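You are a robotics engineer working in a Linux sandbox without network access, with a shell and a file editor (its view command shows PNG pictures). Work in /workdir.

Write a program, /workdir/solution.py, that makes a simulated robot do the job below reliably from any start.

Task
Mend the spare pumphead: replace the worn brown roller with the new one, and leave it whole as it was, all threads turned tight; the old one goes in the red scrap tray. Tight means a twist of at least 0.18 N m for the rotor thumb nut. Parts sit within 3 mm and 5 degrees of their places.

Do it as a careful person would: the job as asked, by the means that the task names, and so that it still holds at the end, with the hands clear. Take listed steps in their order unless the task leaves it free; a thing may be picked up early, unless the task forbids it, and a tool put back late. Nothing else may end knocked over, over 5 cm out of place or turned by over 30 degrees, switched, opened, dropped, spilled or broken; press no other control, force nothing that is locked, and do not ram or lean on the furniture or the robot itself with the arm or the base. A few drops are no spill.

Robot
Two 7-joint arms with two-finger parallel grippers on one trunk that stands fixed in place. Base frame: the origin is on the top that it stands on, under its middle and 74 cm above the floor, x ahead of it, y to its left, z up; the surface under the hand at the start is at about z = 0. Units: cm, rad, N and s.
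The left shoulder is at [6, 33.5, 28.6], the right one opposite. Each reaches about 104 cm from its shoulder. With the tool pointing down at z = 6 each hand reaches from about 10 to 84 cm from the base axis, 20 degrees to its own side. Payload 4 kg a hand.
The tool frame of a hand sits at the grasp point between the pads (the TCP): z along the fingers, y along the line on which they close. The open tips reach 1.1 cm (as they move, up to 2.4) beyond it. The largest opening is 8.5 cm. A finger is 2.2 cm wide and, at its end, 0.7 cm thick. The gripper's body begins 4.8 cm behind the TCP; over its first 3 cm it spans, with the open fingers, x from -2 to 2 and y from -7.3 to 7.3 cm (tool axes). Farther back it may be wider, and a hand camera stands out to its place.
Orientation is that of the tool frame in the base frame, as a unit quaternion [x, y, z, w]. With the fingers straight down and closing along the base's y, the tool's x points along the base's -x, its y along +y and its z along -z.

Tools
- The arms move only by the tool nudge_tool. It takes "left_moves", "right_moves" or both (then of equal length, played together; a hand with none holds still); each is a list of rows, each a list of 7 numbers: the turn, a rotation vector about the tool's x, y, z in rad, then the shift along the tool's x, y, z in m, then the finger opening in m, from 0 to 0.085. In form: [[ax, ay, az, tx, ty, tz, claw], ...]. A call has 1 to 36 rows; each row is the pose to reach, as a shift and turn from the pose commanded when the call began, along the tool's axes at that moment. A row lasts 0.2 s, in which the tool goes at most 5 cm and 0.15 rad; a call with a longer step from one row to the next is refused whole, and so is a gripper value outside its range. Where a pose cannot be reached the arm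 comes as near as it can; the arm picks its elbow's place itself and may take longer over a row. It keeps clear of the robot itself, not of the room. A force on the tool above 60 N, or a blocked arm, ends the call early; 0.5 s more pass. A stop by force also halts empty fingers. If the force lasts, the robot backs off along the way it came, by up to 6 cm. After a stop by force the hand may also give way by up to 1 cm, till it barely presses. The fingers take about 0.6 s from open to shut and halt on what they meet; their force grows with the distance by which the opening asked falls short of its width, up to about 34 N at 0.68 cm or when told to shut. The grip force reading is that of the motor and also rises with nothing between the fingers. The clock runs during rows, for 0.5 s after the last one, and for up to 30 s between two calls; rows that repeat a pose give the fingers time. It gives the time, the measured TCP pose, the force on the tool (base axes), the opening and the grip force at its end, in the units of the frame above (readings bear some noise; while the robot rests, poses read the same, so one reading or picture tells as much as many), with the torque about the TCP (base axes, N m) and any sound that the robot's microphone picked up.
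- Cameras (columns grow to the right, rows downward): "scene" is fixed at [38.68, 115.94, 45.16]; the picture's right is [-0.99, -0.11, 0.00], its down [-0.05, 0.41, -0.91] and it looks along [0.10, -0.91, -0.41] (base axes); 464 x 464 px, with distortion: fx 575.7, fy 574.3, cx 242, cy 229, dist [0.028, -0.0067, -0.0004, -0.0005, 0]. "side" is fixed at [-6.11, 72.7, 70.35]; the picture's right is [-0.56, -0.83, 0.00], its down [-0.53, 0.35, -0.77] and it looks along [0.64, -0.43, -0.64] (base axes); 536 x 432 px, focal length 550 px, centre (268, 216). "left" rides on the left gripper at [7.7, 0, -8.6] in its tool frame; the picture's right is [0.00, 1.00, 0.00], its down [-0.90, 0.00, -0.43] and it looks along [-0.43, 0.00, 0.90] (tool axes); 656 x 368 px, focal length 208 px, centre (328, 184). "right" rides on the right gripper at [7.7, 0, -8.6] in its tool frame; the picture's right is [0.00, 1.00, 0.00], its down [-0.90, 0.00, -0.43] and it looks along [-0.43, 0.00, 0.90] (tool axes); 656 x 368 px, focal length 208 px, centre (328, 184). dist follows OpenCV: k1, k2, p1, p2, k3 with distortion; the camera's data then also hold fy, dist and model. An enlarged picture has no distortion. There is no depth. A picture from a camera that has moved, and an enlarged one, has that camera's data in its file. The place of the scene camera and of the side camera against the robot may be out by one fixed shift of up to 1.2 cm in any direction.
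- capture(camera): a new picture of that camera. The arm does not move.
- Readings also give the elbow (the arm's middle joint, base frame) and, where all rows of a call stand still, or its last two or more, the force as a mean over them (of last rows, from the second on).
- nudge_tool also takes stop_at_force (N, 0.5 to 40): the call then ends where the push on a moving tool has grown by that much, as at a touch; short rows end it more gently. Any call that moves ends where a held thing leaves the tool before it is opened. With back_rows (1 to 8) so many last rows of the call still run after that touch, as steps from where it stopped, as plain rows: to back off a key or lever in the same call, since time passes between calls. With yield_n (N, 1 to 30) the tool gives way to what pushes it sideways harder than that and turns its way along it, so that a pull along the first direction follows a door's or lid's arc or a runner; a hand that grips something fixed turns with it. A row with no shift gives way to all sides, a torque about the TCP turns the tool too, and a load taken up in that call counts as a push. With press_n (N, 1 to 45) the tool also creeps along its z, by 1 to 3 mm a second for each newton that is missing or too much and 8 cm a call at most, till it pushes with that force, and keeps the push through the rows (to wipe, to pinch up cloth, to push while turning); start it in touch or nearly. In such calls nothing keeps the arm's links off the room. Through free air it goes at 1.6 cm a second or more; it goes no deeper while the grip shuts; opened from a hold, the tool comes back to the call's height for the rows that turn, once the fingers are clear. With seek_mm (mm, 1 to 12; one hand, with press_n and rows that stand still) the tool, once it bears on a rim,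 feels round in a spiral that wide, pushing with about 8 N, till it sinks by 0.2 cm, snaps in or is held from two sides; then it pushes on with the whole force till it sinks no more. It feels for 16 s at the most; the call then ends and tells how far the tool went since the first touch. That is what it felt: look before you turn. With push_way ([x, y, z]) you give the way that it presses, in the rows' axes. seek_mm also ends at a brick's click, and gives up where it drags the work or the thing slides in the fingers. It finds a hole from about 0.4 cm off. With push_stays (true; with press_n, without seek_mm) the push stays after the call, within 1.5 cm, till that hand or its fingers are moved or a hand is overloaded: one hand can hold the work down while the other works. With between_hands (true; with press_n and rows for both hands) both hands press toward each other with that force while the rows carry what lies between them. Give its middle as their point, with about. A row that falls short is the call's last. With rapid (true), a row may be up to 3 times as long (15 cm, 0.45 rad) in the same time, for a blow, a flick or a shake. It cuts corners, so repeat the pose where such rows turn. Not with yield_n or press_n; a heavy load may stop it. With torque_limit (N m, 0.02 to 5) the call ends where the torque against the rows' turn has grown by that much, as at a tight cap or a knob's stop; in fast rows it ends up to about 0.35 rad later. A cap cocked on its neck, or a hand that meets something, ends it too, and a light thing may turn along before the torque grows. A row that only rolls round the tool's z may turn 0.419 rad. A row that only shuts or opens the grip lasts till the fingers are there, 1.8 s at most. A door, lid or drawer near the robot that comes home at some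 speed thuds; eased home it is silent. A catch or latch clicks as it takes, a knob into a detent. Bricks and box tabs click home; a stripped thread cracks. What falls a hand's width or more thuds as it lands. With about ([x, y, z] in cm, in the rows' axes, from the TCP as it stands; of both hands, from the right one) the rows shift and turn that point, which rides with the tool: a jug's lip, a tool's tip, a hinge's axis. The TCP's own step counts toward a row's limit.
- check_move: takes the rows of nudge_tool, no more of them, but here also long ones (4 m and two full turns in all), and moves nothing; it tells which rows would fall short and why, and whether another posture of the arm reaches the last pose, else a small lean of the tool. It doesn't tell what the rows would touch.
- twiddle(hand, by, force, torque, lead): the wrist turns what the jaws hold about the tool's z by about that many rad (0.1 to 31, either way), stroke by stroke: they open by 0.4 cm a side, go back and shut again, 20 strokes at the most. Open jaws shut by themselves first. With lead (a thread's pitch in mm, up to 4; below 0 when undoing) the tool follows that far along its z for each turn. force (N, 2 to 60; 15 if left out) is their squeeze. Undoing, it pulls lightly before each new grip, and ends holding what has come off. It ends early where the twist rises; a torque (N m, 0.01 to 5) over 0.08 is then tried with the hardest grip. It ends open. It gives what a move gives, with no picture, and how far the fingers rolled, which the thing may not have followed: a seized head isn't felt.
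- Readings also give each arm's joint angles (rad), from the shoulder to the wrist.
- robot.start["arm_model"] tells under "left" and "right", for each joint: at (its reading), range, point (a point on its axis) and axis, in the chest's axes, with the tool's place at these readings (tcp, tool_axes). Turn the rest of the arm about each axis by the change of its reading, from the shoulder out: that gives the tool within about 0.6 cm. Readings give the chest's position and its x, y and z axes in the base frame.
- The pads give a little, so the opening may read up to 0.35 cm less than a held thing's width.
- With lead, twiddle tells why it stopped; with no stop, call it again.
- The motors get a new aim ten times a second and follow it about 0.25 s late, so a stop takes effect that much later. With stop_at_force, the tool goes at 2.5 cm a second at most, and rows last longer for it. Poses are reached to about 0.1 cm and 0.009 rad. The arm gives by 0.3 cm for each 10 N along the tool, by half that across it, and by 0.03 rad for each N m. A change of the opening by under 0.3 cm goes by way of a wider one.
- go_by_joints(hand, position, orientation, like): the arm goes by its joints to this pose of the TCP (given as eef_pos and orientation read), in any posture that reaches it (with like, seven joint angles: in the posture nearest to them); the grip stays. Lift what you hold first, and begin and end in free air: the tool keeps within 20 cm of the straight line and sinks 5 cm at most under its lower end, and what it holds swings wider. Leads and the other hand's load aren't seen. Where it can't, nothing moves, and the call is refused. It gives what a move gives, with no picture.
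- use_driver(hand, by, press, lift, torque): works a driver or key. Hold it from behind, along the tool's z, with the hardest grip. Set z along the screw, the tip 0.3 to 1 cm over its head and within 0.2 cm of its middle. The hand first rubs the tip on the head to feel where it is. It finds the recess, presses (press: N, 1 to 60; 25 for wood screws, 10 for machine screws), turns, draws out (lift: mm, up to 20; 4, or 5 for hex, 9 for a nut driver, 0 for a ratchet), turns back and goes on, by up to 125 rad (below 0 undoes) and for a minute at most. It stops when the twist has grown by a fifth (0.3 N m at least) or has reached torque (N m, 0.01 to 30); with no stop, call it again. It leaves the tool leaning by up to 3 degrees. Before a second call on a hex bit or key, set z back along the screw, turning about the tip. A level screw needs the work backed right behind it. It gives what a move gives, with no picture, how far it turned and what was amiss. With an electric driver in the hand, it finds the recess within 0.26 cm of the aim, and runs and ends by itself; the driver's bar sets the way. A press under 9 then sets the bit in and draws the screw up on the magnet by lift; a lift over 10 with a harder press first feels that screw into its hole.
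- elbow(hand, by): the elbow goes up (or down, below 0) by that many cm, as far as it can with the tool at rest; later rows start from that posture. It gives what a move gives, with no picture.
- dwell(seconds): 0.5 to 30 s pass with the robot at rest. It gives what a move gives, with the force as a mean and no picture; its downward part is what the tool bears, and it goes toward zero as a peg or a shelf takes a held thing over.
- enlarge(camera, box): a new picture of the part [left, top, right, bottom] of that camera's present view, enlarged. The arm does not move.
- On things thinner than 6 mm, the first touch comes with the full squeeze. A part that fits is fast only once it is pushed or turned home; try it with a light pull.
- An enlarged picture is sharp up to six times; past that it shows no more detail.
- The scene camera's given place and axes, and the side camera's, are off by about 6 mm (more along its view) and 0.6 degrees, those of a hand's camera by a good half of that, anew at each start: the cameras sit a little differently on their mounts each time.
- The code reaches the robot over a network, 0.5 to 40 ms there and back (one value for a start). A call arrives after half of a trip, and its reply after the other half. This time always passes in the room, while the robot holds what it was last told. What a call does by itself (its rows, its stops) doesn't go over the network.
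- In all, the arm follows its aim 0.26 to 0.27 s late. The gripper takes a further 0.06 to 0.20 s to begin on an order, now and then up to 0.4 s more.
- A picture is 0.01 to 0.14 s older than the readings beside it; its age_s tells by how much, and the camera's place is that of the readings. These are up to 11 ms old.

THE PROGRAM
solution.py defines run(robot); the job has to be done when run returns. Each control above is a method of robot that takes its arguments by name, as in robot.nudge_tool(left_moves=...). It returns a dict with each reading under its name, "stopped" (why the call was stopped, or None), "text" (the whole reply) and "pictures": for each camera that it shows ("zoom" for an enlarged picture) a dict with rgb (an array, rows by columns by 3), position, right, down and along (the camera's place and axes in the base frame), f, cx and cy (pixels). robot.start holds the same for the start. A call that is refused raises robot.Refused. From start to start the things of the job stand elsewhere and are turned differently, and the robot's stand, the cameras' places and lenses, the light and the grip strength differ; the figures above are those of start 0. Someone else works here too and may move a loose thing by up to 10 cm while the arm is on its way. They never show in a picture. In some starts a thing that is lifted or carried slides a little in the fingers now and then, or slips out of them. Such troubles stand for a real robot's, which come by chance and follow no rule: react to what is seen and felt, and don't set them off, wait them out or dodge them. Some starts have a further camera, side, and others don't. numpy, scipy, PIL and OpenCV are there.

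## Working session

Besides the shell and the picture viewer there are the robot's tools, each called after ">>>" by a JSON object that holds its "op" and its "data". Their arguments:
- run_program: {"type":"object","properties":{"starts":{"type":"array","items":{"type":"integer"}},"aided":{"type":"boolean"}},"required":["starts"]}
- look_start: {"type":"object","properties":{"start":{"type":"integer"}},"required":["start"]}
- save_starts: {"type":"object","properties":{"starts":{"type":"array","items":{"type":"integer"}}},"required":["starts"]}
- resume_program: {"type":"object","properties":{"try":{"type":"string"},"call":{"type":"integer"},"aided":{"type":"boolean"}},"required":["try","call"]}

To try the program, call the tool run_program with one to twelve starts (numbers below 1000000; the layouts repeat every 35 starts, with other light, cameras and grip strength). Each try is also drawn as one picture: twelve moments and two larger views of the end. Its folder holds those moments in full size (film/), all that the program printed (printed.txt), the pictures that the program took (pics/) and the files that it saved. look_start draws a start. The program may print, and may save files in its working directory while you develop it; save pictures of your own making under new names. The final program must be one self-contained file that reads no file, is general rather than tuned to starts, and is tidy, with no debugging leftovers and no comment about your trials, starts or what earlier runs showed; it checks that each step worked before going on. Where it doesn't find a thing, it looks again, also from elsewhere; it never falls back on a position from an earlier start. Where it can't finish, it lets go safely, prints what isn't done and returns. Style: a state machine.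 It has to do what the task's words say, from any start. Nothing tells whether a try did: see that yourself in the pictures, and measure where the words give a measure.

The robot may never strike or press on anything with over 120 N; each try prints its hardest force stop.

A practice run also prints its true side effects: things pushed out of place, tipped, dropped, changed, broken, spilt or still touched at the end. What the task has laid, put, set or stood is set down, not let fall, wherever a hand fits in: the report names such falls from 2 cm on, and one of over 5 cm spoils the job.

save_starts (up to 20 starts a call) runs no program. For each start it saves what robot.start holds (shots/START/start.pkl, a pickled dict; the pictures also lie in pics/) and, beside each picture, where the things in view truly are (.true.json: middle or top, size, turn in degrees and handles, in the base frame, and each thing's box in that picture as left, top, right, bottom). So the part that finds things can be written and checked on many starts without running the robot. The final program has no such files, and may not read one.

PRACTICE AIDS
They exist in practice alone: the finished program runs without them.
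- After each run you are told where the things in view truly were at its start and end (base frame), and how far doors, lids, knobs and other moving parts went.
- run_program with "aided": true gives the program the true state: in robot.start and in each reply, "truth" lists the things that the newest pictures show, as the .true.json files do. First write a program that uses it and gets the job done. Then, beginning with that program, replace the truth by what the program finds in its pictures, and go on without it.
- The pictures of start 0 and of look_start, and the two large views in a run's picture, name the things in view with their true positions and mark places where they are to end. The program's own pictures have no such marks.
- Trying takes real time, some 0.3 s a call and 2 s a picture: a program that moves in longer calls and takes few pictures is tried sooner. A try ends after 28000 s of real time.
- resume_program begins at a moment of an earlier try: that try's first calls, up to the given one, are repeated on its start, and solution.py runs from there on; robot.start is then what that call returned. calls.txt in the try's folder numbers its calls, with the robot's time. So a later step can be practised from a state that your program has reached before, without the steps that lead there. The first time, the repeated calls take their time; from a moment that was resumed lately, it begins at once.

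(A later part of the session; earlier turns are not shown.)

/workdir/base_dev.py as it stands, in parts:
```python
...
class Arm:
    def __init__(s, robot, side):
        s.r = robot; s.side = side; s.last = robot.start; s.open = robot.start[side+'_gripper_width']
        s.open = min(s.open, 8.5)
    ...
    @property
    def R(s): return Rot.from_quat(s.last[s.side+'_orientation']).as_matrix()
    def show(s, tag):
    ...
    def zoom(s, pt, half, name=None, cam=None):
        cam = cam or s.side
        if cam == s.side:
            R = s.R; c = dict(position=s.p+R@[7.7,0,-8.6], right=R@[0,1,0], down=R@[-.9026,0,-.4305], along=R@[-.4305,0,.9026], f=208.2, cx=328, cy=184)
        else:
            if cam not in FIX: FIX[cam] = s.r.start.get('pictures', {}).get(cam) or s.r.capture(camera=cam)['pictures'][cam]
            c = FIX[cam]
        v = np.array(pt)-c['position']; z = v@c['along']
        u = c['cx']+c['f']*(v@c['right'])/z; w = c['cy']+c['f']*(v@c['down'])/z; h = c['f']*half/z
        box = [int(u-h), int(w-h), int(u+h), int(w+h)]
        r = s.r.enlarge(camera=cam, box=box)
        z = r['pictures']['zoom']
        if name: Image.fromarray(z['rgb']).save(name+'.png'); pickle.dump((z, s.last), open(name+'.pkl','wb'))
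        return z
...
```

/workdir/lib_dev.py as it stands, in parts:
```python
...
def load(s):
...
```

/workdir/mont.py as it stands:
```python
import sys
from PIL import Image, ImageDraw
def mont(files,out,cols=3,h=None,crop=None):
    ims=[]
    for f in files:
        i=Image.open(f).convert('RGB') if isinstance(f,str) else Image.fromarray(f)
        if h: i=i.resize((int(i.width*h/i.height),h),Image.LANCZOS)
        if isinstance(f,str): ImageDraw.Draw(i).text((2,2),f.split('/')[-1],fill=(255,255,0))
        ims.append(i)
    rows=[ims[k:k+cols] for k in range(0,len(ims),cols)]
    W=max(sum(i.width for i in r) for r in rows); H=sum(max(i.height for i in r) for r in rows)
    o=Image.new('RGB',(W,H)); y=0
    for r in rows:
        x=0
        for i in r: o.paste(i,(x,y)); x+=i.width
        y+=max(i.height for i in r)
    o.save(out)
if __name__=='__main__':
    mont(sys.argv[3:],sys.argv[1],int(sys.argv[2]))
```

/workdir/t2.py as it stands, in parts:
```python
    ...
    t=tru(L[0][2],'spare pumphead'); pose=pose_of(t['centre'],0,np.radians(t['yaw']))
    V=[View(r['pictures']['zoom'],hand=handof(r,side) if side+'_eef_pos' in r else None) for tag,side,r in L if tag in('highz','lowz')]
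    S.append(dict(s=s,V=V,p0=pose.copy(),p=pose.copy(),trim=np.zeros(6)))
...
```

```bash
cd /workdir; mkdir -p old; cp -r src old/src_v0; rm src/*
cat > src/a_geom.py <<'EOF'
"""Replaces the worn roller of the spare pumphead.

Lengths are in cm and angles in rad, in the base frame unless said otherwise.
A pose is [x, y, z, tilt about x, tilt about y, yaw] of the middle of a thing's foot.
A stance is [x, y, z, yaw, pitch] of a hand. The hand's frame sits at the TCP, with z toward
the wrist, y along the closing line and the camera on the side of -x.
"""
from collections import namedtuple
from functools import cached_property

import cv2
import numpy as np
from scipy.optimize import least_squares
from scipy.spatial.transform import Rotation


class Trouble(Exception):
    """Something did not go as it should; the step may be tried again."""


# ---------------------------------------------------------------- geometry

UP = np.array([0.0, 0.0, 1.0])
TOOL_AXES = np.diag([-1.0, 1.0, -1.0])      # the tool's axes in the hand's frame

Post = namedtuple("Post", "x y radius low high")    # an upright cylinder that takes up room


def wrap(angle, period=2 * np.pi):
    return (angle + period / 2) % period - period / 2


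def heading(angle):
    return np.array([np.cos(angle), np.sin(angle)])


def bearing(v):
    return float(np.arctan2(v[1], v[0]))


def at(xy, z):
    return np.array([xy[0], xy[1], z], float)


def apart(a, b):
    return float(np.hypot(a[0] - b[0], a[1] - b[1]))


def turn(rotvec):
    return Rotation.from_rotvec(rotvec).as_matrix()


def rotvec_of(axes):
    return Rotation.from_matrix(axes).as_rotvec()


def pose_at(xy, z=0.0, yaw=0.0):
    return np.array([xy[0], xy[1], z, 0.0, 0.0, yaw])


def axes_of(pose):
    return turn([pose[3], pose[4], 0.0]) @ turn(pose[5] * UP)


def pose_from(place, axes):
    x, y, z = axes[:, 2]
    tilt = np.arctan2(np.hypot(x, y), z) * heading(bearing((-y, x)))
    return np.array([*place, *tilt, bearing((turn([*tilt, 0.0]).T @ axes)[:, 0])])


def tilt_of(pose):
    return float(np.hypot(pose[3], pose[4]))


def placed(points, pose):
    return points @ axes_of(pose).T + pose[:3]


def hand_axes(yaw, pitch):
    return turn(yaw * UP) @ turn([0.0, pitch, 0.0])


def tip_reach(opening):
    """How far the finger tips stand beyond the TCP at an opening."""
    return np.sqrt(5.715 ** 2 - (opening / 2 - 0.55) ** 2) - 3.255


def in_sight(points, eye, posts):
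    """Which points none of the posts hides from the eye."""
    seen = np.ones(points.shape[:-1], bool)
    ray = eye - points + 1e-9
    for post in posts:
        ends = [np.clip((z - points[..., 2]) / ray[..., 2], 0, 1) for z in (post.low, post.high)]
        off = points[..., :2] - (post.x, post.y)
        nearest = np.clip(-(off * ray[..., :2]).sum(-1) / (ray[..., :2] ** 2).sum(-1), *ends)
        gap = np.linalg.norm(off + nearest[..., None] * ray[..., :2], axis=-1)
        seen &= (ends[1] <= ends[0]) | (gap > post.radius)
    return seen


EOF
cat > src/b_view.py <<'EOF'
# ---------------------------------------------------------------- pictures

# Colours are told against the table's, as logarithms, so that the light and the camera's cast drop out.
Tint = namedtuple("Tint", "red red_spread green green_spread darkest lightest")
TABLE = Tint(0.0, 0.13, 0.0, 0.06, -0.5, 9.0)
WHITE = Tint(0.29, 0.15, -0.01, 0.07, -0.15, 9.0)
STEEL = Tint(0.26, 0.18, 0.0, 0.08, -0.7, 9.0)
BLACK = Tint(0.28, 0.3, -0.01, 0.12, -9.0, -0.45)
BRASS = Tint(1.35, 0.8, 0.29, 0.22, -9.0, 9.0)
BROWN = Tint(0.94, 0.42, -0.03, 0.15, -9.0, 9.0)
NAVY = Tint(-0.03, 0.22, -0.07, 0.07, -9.0, -0.3)
RED = Tint(1.2, 0.7, -0.46, 0.26, -9.0, 9.0)
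GREEN = Tint(-0.04, 0.35, 0.55, 0.33, -9.0, 9.0)


def sample(image, pixels):
    grid = np.clip(pixels, -1e4, 1e4).astype(np.float32)
    grid = grid.reshape(-1, grid.shape[-2], 2)
    values = cv2.remap(image, grid, None, cv2.INTER_LINEAR, borderMode=cv2.BORDER_REPLICATE)
    return values.reshape(pixels.shape[:-1] + image.shape[2:])


class Camera:
    """A hand camera's place, axes and lens; the trim corrects how it sits on its mount."""

    def __init__(self, picture):
        u, _, vt = np.linalg.svd(np.array([picture[k] for k in ("right", "down", "along")], float).T)
        self.given_place, self.given_axes = np.array(picture["position"], float), u @ vt
        self.focal = float(picture["f"])
        self.middle = np.array([picture["cx"], picture["cy"]], float) - 0.5
        self.size = np.array(np.shape(picture["rgb"])[1::-1])
        self.trim = np.zeros(6)

    @property
    def place(self):
        return self.given_place + self.given_axes @ self.trim[:3]

    def refer_to(self, place, axes):
        """From now on the camera is told in this frame."""
        self.given_place, self.given_axes = (self.given_place - place) @ axes, axes.T @ self.given_axes

    def local(self, points):
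        return (points - self.place) @ (self.given_axes @ turn(self.trim[3:]))

    def project(self, points):
        local = self.local(points)
        return self.middle + self.focal * local[..., :2] / np.maximum(local[..., 2:], 1e-3)

    def scale(self, point):
        """Pixels per cm at a point."""
        return self.focal / max(self.local(point)[2], 1.0)


class View(Camera):
    """A picture by a hand camera, with the hand as it stood."""

    def __init__(self, picture, hand):
        super().__init__(picture)
        self.level = np.log(np.asarray(picture["rgb"], np.float32) + 12)
        self.trim, self.cast = hand.trim, hand.cast
        self.hand_place, self.hand_axes, self.opening = hand.place, hand.axes, hand.opening
        self.slopes = {}

    def ride_with_hand(self):
        self.refer_to(self.hand_place, self.hand_axes)
        self.hand_place, self.hand_axes = np.zeros(3), np.eye(3)
        return self

    def sees(self, points):
        """Which points lie in the picture and are not behind the hand itself."""
        pixel = self.project(points)
        seen = ((pixel > 3) & (pixel < self.size - 4)).all(-1)
        eye, local = ((p - self.hand_place) @ self.hand_axes for p in (self.place, points))
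        eye[1], local[..., 1] = 0.0, np.abs(local[..., 1])
        ray = local - eye + 1e-9
        tip, half = tip_reach(self.opening), self.opening / 2
        for low, high in (([-1.3, half + 0.03, -tip - 0.2], [1.3, half + 1.5, 4.0]),
                          ([-2.2, half - 0.1, 3.4 - tip], [2.2, 7.8, 9.0]),
                          ([-2.5, -1.0, 4.4], [2.5, 5.0, 12.0])):
            a, b = (low - eye) / ray, (high - eye) / ray
            enter, leave = np.minimum(a, b).max(-1), np.maximum(a, b).min(-1)
            seen &= ~((enter < leave) & (enter < 1) & (leave > 0))
        return seen

    @cached_property
    def hues(self):
        """Red against blue, and green against both."""
        r, g, b = cv2.split(cv2.GaussianBlur(self.level, (0, 0), 0.8))
        return np.dstack([r - b, g - (r + b) / 2])

    @cached_property
    def brightness(self):
        """Brightness against that of the table nearby."""
        level = cv2.GaussianBlur(self.level.mean(2), (0, 0), 0.8)
        weight = self.hue_likeness(TABLE) * np.exp(2 * (level - level.max())) + 1e-6
        total, count = (cv2.blur(cv2.blur(image, (121, 121)), (121, 121)) for image in (weight * level, weight))
        return level - total / count

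    def hue_likeness(self, tint):
        off = (self.hues - self.cast - (tint.red, tint.green)) / (tint.red_spread, tint.green_spread)
        return np.exp(-(off ** 2).sum(2) ** 2).astype(np.float32)

    def likeness(self, tint):
        """How well each pixel has a tint, from 0 to 1."""
        within = np.minimum(self.brightness - tint.darkest, tint.lightest - self.brightness)
        return self.hue_likeness(tint) * np.clip(0.5 + 5 * within, 0, 1)

    def edge_strength(self, pixels, normals, blur):
        """The contrast of an edge with these normals at these pixels."""
        if blur not in self.slopes:
            level = cv2.GaussianBlur(self.level, (0, 0), blur)
            self.slopes[blur] = [cv2.Sobel(level, cv2.CV_32F, dx, 1 - dx, scale=(blur + 0.5) / 8) for dx in (1, 0)]
        gx, gy = (sample(slope, pixels) for slope in self.slopes[blur])
        nx, ny = normals[..., :1], normals[..., 1:]
        across, along = (np.linalg.norm(slope, axis=-1) for slope in (gx * nx + gy * ny, gy * nx - gx * ny))
        return np.maximum(across - 1.5 * along, 0)


EOF
cat > src/c_fit.py <<'EOF'
# ---------------------------------------------------------------- outlines and their fit
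# An outline is a function that gives, for an eye in the thing's own frame, rows of [point, tangent].

def circle(radius, z, centre=(0.0, 0.0), count=36):
    a = (np.arange(count) + 0.5) * 2 * np.pi / count
    c, s, zero = np.cos(a), np.sin(a), np.zeros(count)
    return np.column_stack([centre[0] + radius * c, centre[1] + radius * s, zero + z, -s, c, zero])


def polygon(apothem, z, sides, count):
    rows = []
    for k in range(sides):
        out, along = heading(2 * np.pi * k / sides), heading(2 * np.pi * k / sides + np.pi / 2)
        for t in np.linspace(-0.85, 0.85, count) * apothem * np.tan(np.pi / sides):
            rows.append([*(apothem * out + t * along), z, *along, 0.0])
    return np.array(rows)


def contour(rim, low, high, eye):
    """Of an upright prism with this rim, the parts of its upper and lower edge that bound it."""
    facing = (eye[0] - rim[:, 0]) * rim[:, 4] - (eye[1] - rim[:, 1]) * rim[:, 3] > 0
    return np.vstack([rim[facing != (eye[2] > high)] + [0, 0, high, 0, 0, 0],
                      rim[facing == (eye[2] > low)] + [0, 0, low, 0, 0, 0]])


def drum(radius, low, high, eye):
    """The contour of an upright cylinder with eased edges."""
    rows = [contour(circle(radius - 0.04, 0.0), low + 0.03, high - 0.03, eye)]
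    distance = np.hypot(eye[0], eye[1])
    if distance > 1.5 * radius:
        for side in (-1, 1):
            flank = radius * heading(bearing(eye) + side * np.arccos(radius / distance))
            rows += [[*flank, z, 0, 0, 1] for z in np.arange(low + 0.2, high - 0.1, 0.3)]
    return np.vstack(rows)


def visible_outline(view, outline, pose, posts):
    """The outline's points that show in a view, in the thing's frame, and their normals in the picture."""
    axes = axes_of(pose)
    rows = outline((view.place - pose[:3]) @ axes)
    points = placed(rows[:, :3], pose)
    seen = view.sees(points) & in_sight(points, view.place, posts)
    tangents = (view.project(points + 0.01 * rows[:, 3:] @ axes.T) - view.project(points))[seen]
    tangents /= np.linalg.norm(tangents, axis=1, keepdims=True) + 1e-12
    return rows[seen, :3], tangents[:, ::-1] * (1, -1)


def support(strength):
    return strength ** 2 / (strength ** 2 + 0.025 ** 2)


def search(view, outline, poses, reach, posts=()):
    """Of these poses, each shifted level within a reach, the one whose outline lies best on the edges."""
    scale = view.scale(poses[0][:3])
    step = max(reach / 14, 1.5 / scale)
    blur = round(np.clip(0.6 * step * scale, 1, 4))
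    ticks = np.arange(-np.ceil(reach / step), np.ceil(reach / step) + 1) * step
    shifts = np.array([(x, y, 0.0) for x in ticks for y in ticks])
    best, best_score = poses[0], -1.0
    for pose in poses:
        points, normals = visible_outline(view, outline, pose, posts)
        if len(points) >= 12:
            pixels = view.project(placed(points, pose) + shifts[:, None])
            scores = support(view.edge_strength(pixels, normals, blur) / 2).mean(1)
            if scores.max() > best_score:
                best, best_score = pose + [*shifts[scores.argmax()], 0, 0, 0], scores.max()
    return best


def nearest_edges(view, pixels, normals, width):
    """Along each normal, the offset of the likeliest edge and the support that it gives."""
    offsets = np.arange(-np.ceil(width) - 1, np.ceil(width) + 1.1, 0.5)
    strength = view.edge_strength(pixels[:, None] + offsets[:, None] * normals[:, None], normals[:, None], 1)
    left, mid, right = strength[:, :-2], strength[:, 1:-1], strength[:, 2:]
    worth = ((mid >= left) & (mid > right)) * np.sqrt(mid) * np.exp(-(offsets[1:-1] / width) ** 2)
    pick = (np.arange(len(pixels)), worth.argmax(1))
    between = (left - right)[pick] / np.minimum(2 * (left - 2 * mid + right)[pick], -1e-9)
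    return offsets[1:-1][pick[1]] + 0.5 * np.clip(between, -1, 1), support(mid[pick]) * (worth[pick] > 0)


def fit(view, outline, pose, spread, posts=(), slack=0.2):
    """Pulls an outline onto the edges; spread tells how far each part of the pose may be off (0: not at all).

    Gives the pose and the share of the outline that lies on edges."""
    free = np.flatnonzero(spread)
    stiffness = 4 / np.array(spread, float)[free] ** 2
    first, pose, share = pose, pose.copy(), 0.0
    for reach in np.append(np.geomspace(slack, 0.08, 4), 0.08):
        points, normals = visible_outline(view, outline, pose, posts)
        if len(points) < 12:
            return pose, 0.0
        pixels, width = view.project(placed(points, pose)), max(reach * view.scale(pose[:3]), 2.0)
        gap, weight = nearest_edges(view, pixels, normals, width)
        slope = np.column_stack([((view.project(placed(points, pose + 1e-3 * np.eye(6)[k])) - pixels) * normals).sum(1)
                                 for k in free]) / 1e-3
        step = np.zeros(len(free))
        for _ in range(5):
            trust = weight / (1 + (2.5 * (gap - slope @ step) / width) ** 2) ** 2
            step = np.linalg.solve(slope.T * trust @ slope + np.diag(stiffness),
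                                   slope.T @ (trust * gap) + stiffness * (first - pose)[free])
        pose[free] += step
        share = float(np.mean(weight * (np.abs(gap - slope @ step) < 0.7 * width)))
    return pose, share


def fit_mount(views, outline, poses):
    """From the pose that one standing thing seems to have in each view: its true pose and the camera's trim."""
    points = [visible_outline(view, outline, pose, ())[0] for view, pose in zip(views, poses)]
    marks = [view.project(placed(p, pose)) for view, p, pose in zip(views, points, poses)]

    def misses(values):
        rows = [values[3:] / [0.25, 0.25, 0.6, 0.005, 0.005, 0.005]]
        for view, p, mark in zip(views, points, marks):
            view.trim = values[3:]
            rows.append(0.2 * (view.project(placed(p, pose_at(values, 0.0, values[2]))) - mark).ravel())
        return np.concatenate(rows)

    values = least_squares(misses, [*poses[0][[0, 1, 5]], *np.zeros(6)], loss="soft_l1", x_scale="jac").x
    return pose_at(values, 0.0, values[2]), values[3:]


EOF
cat > src/d_things.py <<'EOF'
# ---------------------------------------------------------------- the things

PIN_CIRCLE, PIN_TOP, SHAFT_TOP = 2.1, 6.5, 8.5
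THIRD = 2 * np.pi / 3


class Part:
    """A turned part of the pumphead: its shape, how it is gripped and mounted, and where it is."""

    def __init__(self, name, tint, radius, low, high, grip, seat, entry, bores=((0.0, 0.0),), bore=0.35, girth=None):
        self.name, self.tint = name, tint
        self.radius, self.low, self.high = radius, low, high    # the drum that the fingers take
        self.girth = girth or radius
        self.bores, self.bore = bores, bore
        self.grip = grip            # the TCP's height over its foot
        self.seat = seat            # its foot's height when mounted
        self.entry = entry          # its foot's height where it meets what it is mounted on
        self.pose = None
        self.mounted = False
        self.home = None            # its pose on the pumphead, in the pumphead's frame

    def outline(self, eye):
        rows = [drum(self.radius, self.low, self.high, eye)]
        if not 0 < eye[2] < self.high:
            rows += [circle(self.bore, self.high * (eye[2] > 0), centre, 14) for centre in self.bores]
        return np.vstack(rows)

    def middle(self, pose):
        """The middle of the drum."""
        return placed((self.low + self.high) / 2 * UP, pose)

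    def posts(self, pose, margin=0.0):
        if tilt_of(pose) > 0.3:
            x, y, z = placed(self.high / 2 * UP, pose)
            return [Post(x, y, np.hypot(self.girth, self.high / 2) + margin, z - self.girth, z + self.girth)]
        x, y, z = pose[:3]
        return [Post(x, y, self.girth + margin, z, z + (self.low or self.high)),
                Post(x, y, self.radius + margin, z, z + self.high)]


def make_parts():
    holes = [(0.0, 0.0)] + [PIN_CIRCLE * heading(k * THIRD) for k in range(3)]
    return (Part("cover", NAVY, 1.4, 7.1, 9.1, grip=9.7, seat=3.0, entry=4.0, bores=(), girth=4.75),
            Part("thumb nut", BLACK, 1.3, 0.7, 1.7, grip=2.7, seat=7.8, entry=SHAFT_TOP, bore=0.3),
            Part("collar", BRASS, 1.1, 0.0, 1.2, grip=2.65, seat=6.6, entry=SHAFT_TOP),
            Part("disc", STEEL, 2.8, 0.0, 0.6, grip=2.1, seat=6.0, entry=SHAFT_TOP, bores=holes),
            Part("worn roller", BROWN, 1.0, 0.0, 2.4, grip=3.5, seat=3.5, entry=PIN_TOP),
            Part("new roller", WHITE, 1.0, 0.0, 2.4, grip=3.5, seat=3.5, entry=PIN_TOP))


def body_outline(eye):
    """The pumphead's square plate and eight-sided body."""
    rows = np.vstack([polygon(6.4, 1.0, 4, 16), contour(polygon(5.24, 0.0, 8, 7), 1.0, 2.95, eye)])
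    return rows[in_sight(rows[:, :3], eye, [Post(0, 0, 5.1, 1.0, 2.9), Post(0, 0, 3.1, 3.0, 6.6)])]


def whole_outline(eye):
    """The same with the disc and the cover's knob."""
    rows = np.vstack([body_outline(eye), circle(2.8, 6.53)])
    return np.vstack([rows[in_sight(rows[:, :3], eye, [Post(0, 0, 1.5, 7.0, 12.1)])], drum(1.4, 10.1, 12.1, eye)])


# ---------------------------------------------------------------- the table

class Chart:
    """The table from above: how far it goes and where it is bare."""

    CELL = 0.5

    def __init__(self):
        self.grid = np.dstack(np.meshgrid(np.arange(-15, 95, self.CELL), np.arange(-95, 95, self.CELL), indexing="ij"))
        self.bare = np.zeros(self.grid.shape[:2], bool)
        self.top = np.zeros(self.grid.shape[:2], bool)

    def distances(self, xy):
        return np.linalg.norm(self.grid - np.asarray(xy)[:2], axis=2)

    def laid_out(self, view, image, z, posts=()):
        """A picture laid on the level z, and where that level was in sight."""
        points = np.dstack([self.grid, np.full(self.top.shape, float(z))])
        seen = view.sees(points) & (self.distances(view.place) < 2.2 * (view.place[2] - z))
        seen[seen] = in_sight(points[seen], view.place, posts)
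        return sample(image, view.project(points)), seen

    def cast_of(self, view):
        """The table's hue in a view: the commonest one in front of the robot."""
        hues, seen = self.laid_out(view, view.hues, 0.0)
        hues = hues[seen & (self.distances((20, 0)) < 35)]
        if len(hues) < 400:
            raise Trouble("the table is not in view")
        trials = hues[::len(hues) // 200]
        near = [(np.abs(hues - trial) < (0.05, 0.025)).all(1) for trial in trials]
        return hues[max(near, key=np.sum)].mean(0)

    def add(self, view, posts=(), renew=False):
        like, seen = self.laid_out(view, view.likeness(TABLE), 0.0, posts)
        self.bare = np.where(seen, like > 0.5, self.bare) if renew else self.bare | (seen & (like > 0.5))
        solid = cv2.morphologyEx((self.bare | self.top).astype(np.uint8), cv2.MORPH_OPEN, np.ones((7, 7), np.uint8))
        patches = cv2.findContours(solid, cv2.RETR_EXTERNAL, cv2.CHAIN_APPROX_SIMPLE)[0]
        if patches:
            hull = cv2.convexHull(max(patches, key=cv2.contourArea))
            self.top = cv2.fillConvexPoly(np.zeros_like(solid), hull, 1) > 0

    def within(self, inner, outer):
        size = int(outer / self.CELL)
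        radii = np.hypot(*np.mgrid[-size:size + 1, -size:size + 1]) * self.CELL
        return ((radii >= inner) & (radii <= outer)).astype(np.float32)

    def sightings(self, view, image, radius, z, posts=(), count=3):
        """The likeliest places on the table of a patch of this radius in a likeness picture."""
        like, seen = self.laid_out(view, image, z, posts)
        like, seen = like * seen, seen.astype(np.float32)
        core, ring = self.within(0, 0.85 * radius), self.within(1.6 * radius + 0.5, 1.6 * radius + 2.5)
        score = cv2.filter2D(like, -1, core / core.sum())
        score -= cv2.filter2D(like, -1, ring) / (cv2.filter2D(seen, -1, ring) + 1)
        score *= self.top
        places = []
        while len(places) < count and score.max() > 0.2:
            place = self.grid[np.unravel_index(score.argmax(), score.shape)]
            score[self.distances(place) < 2 * radius + 1] = 0
            for _ in range(3):
                weight = like * (self.distances(place) < 1.6 * radius + 0.5) + 1e-12
                place = np.tensordot(weight, self.grid, 2) / weight.sum()
            places.append(place)
        return places

    def room(self, mask):
        """Each cell's distance from the edge of a mask."""
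        return cv2.distanceTransform(mask.astype(np.uint8), cv2.DIST_L2, 5) * self.CELL


EOF
cat > dev.py <<'EOF'
import pickle, glob, numpy as np, cv2, sys, types, time
from mont import mont
def build(parts='abcdefgh'):
    return ''.join(open(f).read() for f in sorted(glob.glob('/workdir/src/*.py')) if f.split('/')[-1][0] in parts)
def handof(r, side, trim=np.zeros(6), cast=np.zeros(2)):
    return types.SimpleNamespace(place=np.array(r[side+'_eef_pos'],float), axes=Rotation.from_quat(r[side+'_orientation']).as_matrix()@TOOL_AXES, opening=r[side+'_gripper_width'], trim=trim, cast=cast)
def rgb_of(view): return np.clip(np.exp(view.level)-12+.5,0,255).astype(np.uint8)
def draw(view, outline, pose, posts=(), k=2, crop=True, im=None, col=(255,0,255), text=None):
    if im is None: im=cv2.resize(rgb_of(view),None,fx=k,fy=k,interpolation=cv2.INTER_CUBIC)
    p,n=visible_outline(view,outline,pose,posts)
    for u,v in view.project(placed(p,pose)):
        cv2.circle(im,(int(((u+.5)*k-.5)*8),int(((v+.5)*k-.5)*8)),10,col,-1,cv2.LINE_AA,3)
    if crop: h,w=im.shape[:2]; im=im[:,(w-h)//2:(w+h)//2].copy()
    if text: cv2.putText(im,text,(4,26),0,0.9,(255,255,0),2)
    return im
def tru(r,name):
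    for t in r.get('truth',[]):
        if t['name']==name and 'centre' in t: return t
exec(build())
np.set_printoptions(suppress=True, precision=3, linewidth=170)
EOF
cat > t1.py <<'EOF'
from dev import *
ims=[]
for s in (1,5,17,20,23,30):
    L=pickle.load(open(f'runs/011_start{s}/log.pkl','rb'))
    t=tru(L[0][2],'spare pumphead'); pose=pose_at(t['centre'],0,np.radians(t['yaw']))
    t0=time.time()
    V=[View(r['pictures']['zoom'],handof(r,side)) for tag,side,r in L if tag in('highz','lowz')]
    for sel in ([0,1,2,3,4],[0,1,2,3],[0,2,3]):
        W=[V[k] for k in sel]
        for v in W: v.trim=np.zeros(6)
        F=[fit(v,whole_outline,search(v,whole_outline,[pose],2.0),[1,1,1,.01,.01,.1],slack=.4) for v in W]
        p,trim=fit_mount(W,whole_outline,[f[0] for f in F])
        print(s,sel,(p-pose)[[0,1,5]],trim,np.array([f[1] for f in F]).round(2))
        if len(sel)==5:
            for v in V: v.trim=trim
            print('   refit',[ (fit(v,body_outline,p,[1,1,0,0,0,.1],[Post(*p[:2],1.5,7,12.1)])[0]-p)[:2].round(2).tolist() for v in V], time.time()-t0)
    # chart
    C=Chart(); PV=[]
    for tag,side,r in L:
        if tag=='park':
            v=View(r['pictures'][side],handof(r,side)); v.cast=C.cast_of(v); C.add(v); PV.append(v)
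    for v in PV:
        o=1-v.likeness(TABLE)-v.hue_likeness(RED)-v.hue_likeness(GREEN)
        for name,img,rad,z,posts in (('spare pumphead',o,6,1.5,()),('red scrap tray',v.likeness(RED),5,1.4,()),('green spares tray',v.likeness(GREEN),4.5,.6,()),('new roller',v.likeness(WHITE),1,1.4,[Post(*pose[:2],9.5,0,3),Post(*pose[:2],5,0,12)])):
            T=[tru(r,name) for _,_,r in L if tru(r,name)][0]
            print('    ',name[:9],[round(apart(q,T['centre']),1) for q in C.sightings(v,img,rad,z,posts)],end='')
        print(v.cast)
    ims.append(np.dstack([C.bare*255,C.top*120,C.top*120]).astype(np.uint8)[::-1,::-1])
print(time.time()-t0)
mont(ims,'view/a.png',3)
EOF
python t1.py; df -h /workdir | tail -1
```

```text
/dev/vda        252G  1.7G   80G   3% /Traceback (most recent call last):
  File "/workdir/t1.py", line 7, in <module>
    V=[View(r['pictures']['zoom'],handof(r,side)) for tag,side,r in L if tag in('highz','lowz')]
                                  ~~~~~~^^^^^^^^
  File "/workdir/dev.py", line 6, in handof
    return types.SimpleNamespace(place=np.array(r[side+'_eef_pos'],float), axes=Rotation.from_quat(r[side+'_orientation']).as_matrix()@TOOL_AXES, opening=r[side+'_gripper_width'], trim=trim, cast=cast)
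                                                ~^^^^^^^^^^^^^^^^^
KeyError: 'left_eef_pos'
```

```bash
cd /workdir; python - <<'EOF'
s=open('dev.py').read()
s=s.replace("def handof(r, side, trim=np.zeros(6), cast=np.zeros(2)):\n","""def handof(r, side, trim=np.zeros(6), cast=np.zeros(2)):
    if side+'_eef_pos' not in r:
        c=list(r['pictures'].values())[0]; M=np.array([[0,1,0],[-.9026,0,-.4305],[-.4305,0,.9026]]).T
        R=np.array([c[k] for k in('right','down','along')]).T@M.T
        return types.SimpleNamespace(place=np.array(c['position'])-R@[7.7,0,-8.6],axes=R@TOOL_AXES,opening=8.5,trim=trim,cast=cast)
""")
open('dev.py','w').write(s)
EOF
python t1.py
```

```text
1 [0, 1, 2, 3, 4] [-0.016 -0.01   0.01 ] [ 0.076  0.134 -0.234 -0.005  0.     0.001] [0.83 0.88 0.88 0.82 0.8 ]
   refit [[0.01, -0.04], [0.01, -0.04], [0.03, -0.01], [0.06, 0.03], [-0.01, -0.02]] 1.0062761306762695
1 [0, 1, 2, 3] [-0.005  0.002  0.01 ] [ 0.076  0.208 -0.241 -0.003  0.     0.001] [0.83 0.88 0.88 0.82]
1 [0, 2, 3] [-0.021  0.023  0.011] [ 0.082  0.23  -0.234 -0.002  0.001  0.   ] [0.83 0.88 0.82]
     spare pum [0.4, 36.5, 71.1]     red scrap [0.4]     green spa [0.3]     new rolle [0.5, 17.0, 84.0][-0.174  0.043]
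     spare pum [1.0, 75.1, 25.2]     red scrap [1.2]     green spa [0.7]     new rolle [1.5, 99.3, 89.4][-0.154  0.044]
5 [0, 1, 2, 3, 4] [-0.098 -0.067  0.005] [ 0.017 -0.023  0.103  0.002  0.     0.   ] [0.86 0.81 0.81 0.79 0.69]
   refit [[0.04, -0.03], [-0.02, -0.01], [-0.01, 0.01], [-0.04, -0.04], [-0.03, -0.0]] 0.5393264293670654
5 [0, 1, 2, 3] [-0.1   -0.061  0.005] [ 0.03  -0.061  0.121  0.001  0.    -0.   ] [0.86 0.81 0.81 0.79]
5 [0, 2, 3] [-0.107 -0.059  0.005] [ 0.012 -0.091  0.106  0.     0.001 -0.   ] [0.86 0.81 0.79]
     spare pum [1.0, 38.3, 39.9]     red scrap [0.5]     green spa [0.2]     new rolle [0.2, 54.6, 40.8][ 0.011 -0.   ]
     spare pum [1.6, 37.7, 63.3]     red scrap [0.2]     green spa [0.1]     new rolle [0.7, 58.3, 38.0][-0.153  0.03 ]
17 [0, 1, 2, 3, 4] [-0.119  0.038 -0.008] [-0.049  0.298  0.704  0.007 -0.004 -0.002] [0.77 0.85 0.88 0.82 0.71]
   refit [[0.03, 0.07], [-0.03, -0.04], [-0.02, 0.01], [-0.1, -0.03], [-0.04, -0.01]] 0.470003604888916
17 [0, 1, 2, 3] [-0.12   0.038 -0.008] [-0.06   0.291  0.755  0.007 -0.003 -0.002] [0.77 0.85 0.88 0.82]
17 [0, 2, 3] [-0.123  0.066 -0.008] [-0.066  0.229  0.738  0.005 -0.003 -0.001] [0.77 0.88 0.82]
     spare pum [0.2, 37.5, 39.9]     red scrap [0.9]     green spa [0.1]     new rolle [0.4, 66.5, 60.7][-0.195  0.022]
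     spare pum [1.1, 40.0, 59.1]     red scrap [0.2]     green spa [0.7]     new rolle [1.1, 28.9, 62.4][-0.282 -0.044]
20 [0, 1, 2, 3, 4] [ 0.057 -0.126  0.007] [ 0.129 -0.103  0.809  0.006 -0.002 -0.002] [0.88 0.85 0.83 0.82 0.84]
   refit [[-0.04, -0.07], [-0.07, 0.01], [-0.04, 0.04], [-0.06, 0.03], [-0.0, 0.01]] 0.44291114807128906
20 [0, 1, 2, 3] [ 0.042 -0.119  0.006] [ 0.053 -0.127  0.82   0.005 -0.    -0.001] [0.88 0.85 0.83 0.82]
20 [0, 2, 3] [ 0.06  -0.109  0.006] [ 0.038 -0.178  0.815  0.003  0.001  0.   ] [0.88 0.83 0.82]
     spare pum [0.4]     red scrap [1.0]     green spa [0.1]     new rolle [0.2, 59.9, 70.1][-0.227  0.036]
     spare pum [0.1]     red scrap [0.3]     green spa [0.1]     new rolle [0.3, 55.9, 53.6][-0.219  0.042]
23 [0, 1, 2, 3, 4] [-0.022 -0.033 -0.002] [ 0.238  0.041 -0.59  -0.    -0.003 -0.002] [0.81 0.85 0.86 0.78 0.76]
   refit [[0.03, -0.04], [0.01, -0.06], [-0.0, -0.03], [0.03, -0.05], [0.03, -0.08]] 0.45097899436950684
23 [0, 1, 2, 3] [-0.018 -0.037 -0.004] [ 0.213  0.033 -0.514 -0.    -0.002 -0.002] [0.81 0.85 0.86 0.78]
23 [0, 2, 3] [-0.015 -0.032 -0.004] [ 0.201  0.04  -0.483  0.    -0.002 -0.001] [0.81 0.86 0.78]
     spare pum [0.3, 58.5, 21.7]     red scrap [0.2]     green spa [0.1]     new rolle [0.1, 64.5, 81.2][-0.238  0.033]
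     spare pum [2.1, 74.3, 24.6]     red scrap [0.4]     green spa [1.6]     new rolle [0.7, 83.8, 81.0][-0.25   0.049]
30 [0, 1, 2, 3, 4] [-0.118 -0.114  0.002] [-0.393 -0.302 -1.091 -0.002 -0.005 -0.002] [0.89 0.77 0.86 0.8  0.69]
   refit [[-0.05, 0.01], [-0.02, -0.03], [-0.02, -0.02], [-0.02, -0.05], [-0.06, -0.02]] 0.42852163314819336
30 [0, 1, 2, 3] [-0.11  -0.123  0.   ] [-0.408 -0.272 -1.098 -0.001 -0.005 -0.001] [0.89 0.77 0.86 0.8 ]
30 [0, 2, 3] [-0.12  -0.123  0.001] [-0.416 -0.31  -1.099 -0.002 -0.005 -0.001] [0.89 0.86 0.8 ]
     spare pum [0.7, 39.1]     red scrap [0.5]     green spa [0.1]     new rolle [0.3, 28.5, 35.8][-0.118  0.045]
     spare pum [0.9, 24.2]     red scrap [0.7]     green spa [1.2]     new rolle [0.8, 37.1, 57.8][-0.117  0.044]
2.7278454303741455
```

View /workdir/view/a.png

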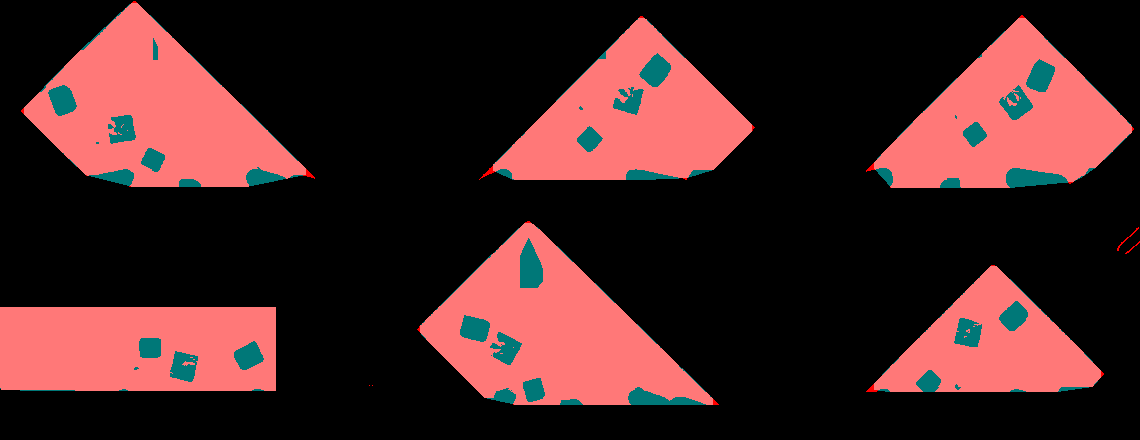

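```bash
cd /workdir; cat > t6.py <<'EOF'
from dev import *
cover,nut,collar,disc,worn,new=make_parts()
ims=[]
cast=None
for f,part,xy,z in (('007_start0/nut_table',nut,[57,36.7],0),('008_start0/nut_pre',nut,[57,36.7],0),('007_start0/collar_table',collar,[57,29.7],0),('007_start0/disc_table',disc,[29,42.7],0),('008_start0/disc_pre',disc,[29,42.7],0),('008_start0/new_pre',new,[36,21.8],0),('008_start0/worn_table',worn,[61.9,60.6],.4),('007_start0/disc_pre',disc,[43,36.7],6)):
    zz,r=pickle.load(open(f'runs/{f}.pkl','rb')); v=View(zz,handof(r,'left'))
    p0=pose_at(xy,z); t=time.time()
    p=search(v,part.outline,[p0+[0,0,0,0,0,a] for a in (np.arange(0,THIRD,.15) if part is disc else [0])],2.0)
    p,sh=fit(v,part.outline,p,[1,1,0,0,0,.2 if part is disc else 0]); q,s2=fit(v,part.outline,p,[1,1,1,.3,.3,.2 if part is disc else 0])
    print(f,p-p0,round(sh,2),q-p0,round(s2,2),round(time.time()-t,2)); ims.append(draw(v,part.outline,p))
for f,part in (('008_start0/nut_held',nut),('008_start0/collar_held',collar),('007_start0/collar_held',collar),('008_start0/disc_held',disc),('007_start0/disc_held',disc),('008_start0/new_held',new),('007_start0/worn_held',worn)):
    zz,r=pickle.load(open(f'runs/{f}.pkl','rb')); v=View(zz,handof(r,'left')).ride_with_hand()
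    p0=pose_at([0,0],-part.grip)
    p=search(v,part.outline,[p0+[0,0,0,0,0,a] for a in (np.arange(0,THIRD,.15) if part is disc else [0])],.8)
    p,sh=fit(v,part.outline,p,[1,.3,0,0,0,.2 if part is disc else 0]); q,s2=fit(v,part.outline,p,[1,.3,1,0,.3,.2 if part is disc else 0])
    print(f,p-p0,round(sh,2),q-p0,round(s2,2)); ims.append(draw(v,part.outline,p))
L=pickle.load(open(f'runs/011_start23/log.pkl','rb'))
tag,side,r=L[-1]; h=handof(r,side,trim=np.array([ 0.238,0.041,-0.59,0,-0.003,-0.002])); h.opening=2.8
v=View(r['pictures']['zoom'],h).ride_with_hand(); p0=pose_at([0,0],-9.7)
p,sh=fit(v,cover.outline,p0,[1,.3,0,0,0,0]); q,s2=fit(v,cover.outline,p,[1,.3,1,0,.3,0]); print(p-p0,sh,q-p0,s2); ims.append(draw(v,cover.outline,p))
mont(ims,'view/b.png',4,h=400)
EOF
python t6.py
```

```text
007_start0/nut_table [-0.174  0.095  0.     0.     0.     0.   ] 0.64 [ 0.464  0.156 -0.955  0.009 -0.042  0.   ] 0.86 0.06
008_start0/nut_pre [-0.2    0.085  0.     0.     0.     0.   ] 0.69 [ 0.434  0.142 -0.931 -0.006 -0.038  0.   ] 0.88 0.04
007_start0/collar_table [-0.35   0.008  0.     0.     0.     0.   ] 0.85 [-0.137  0.055 -0.457  0.021  0.027  0.   ] 0.96 0.05
007_start0/disc_table [-0.29   0.005  0.     0.     0.     1.631] 0.56 [-0.049  0.008 -0.434  0.001  0.     1.628] 0.97 0.26
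008_start0/disc_pre [-0.317  0.018  0.     0.     0.     1.636] 0.52 [-0.07   0.023 -0.455  0.002  0.003  1.636] 0.98 0.26
008_start0/new_pre [-0.327  0.023  0.     0.     0.     0.   ] 0.8 [-0.007  0.024 -0.532 -0.002  0.013  0.   ] 0.96 0.04
008_start0/worn_table [-0.028 -0.034  0.     0.     0.     0.   ] 0.72 [ 0.182 -0.041 -0.513 -0.015  0.01   0.   ] 0.95 0.04
007_start0/disc_pre [-0.363  0.041  0.     0.     0.     1.676] 0.61 [ 0.013  0.023 -0.494 -0.009  0.001  1.662] 0.92 0.27
008_start0/nut_held [-0.341  0.09   0.     0.     0.     0.   ] 0.61 [ 0.139  0.015 -0.636  0.    -0.018  0.   ] 0.84
008_start0/collar_held [-0.384 -0.01   0.     0.     0.     0.   ] 0.63 [ 0.029 -0.016 -0.515  0.     0.028  0.   ] 0.96
007_start0/collar_held [-0.297  0.027  0.     0.     0.     0.   ] 0.53 [ 0.067 -0.025 -0.58   0.     0.024  0.   ] 0.98
008_start0/disc_held [-0.512  0.051  0.     0.     0.     1.63 ] 0.55 [-0.08   0.014 -0.459  0.    -0.007  1.63 ] 0.95
007_start0/disc_held [-0.289  0.051  0.     0.     0.     1.656] 0.62 [ 0.027  0.026 -0.357  0.    -0.012  1.658] 0.97
008_start0/new_held [-0.609 -0.085  0.     0.     0.     0.   ] 0.54 [-0.06  -0.01  -0.739  0.     0.017  0.   ] 0.95
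007_start0/worn_held [-0.411  0.018  0.     0.     0.     0.   ] 0.58 [ 0.087  0.04  -0.619  0.     0.015  0.   ] 0.9
[ 0.08  -0.041  0.     0.     0.     0.   ] 0.7943308371794094 [ 0.056 -0.044 -0.041  0.     0.007  0.   ] 0.815469430030667
```

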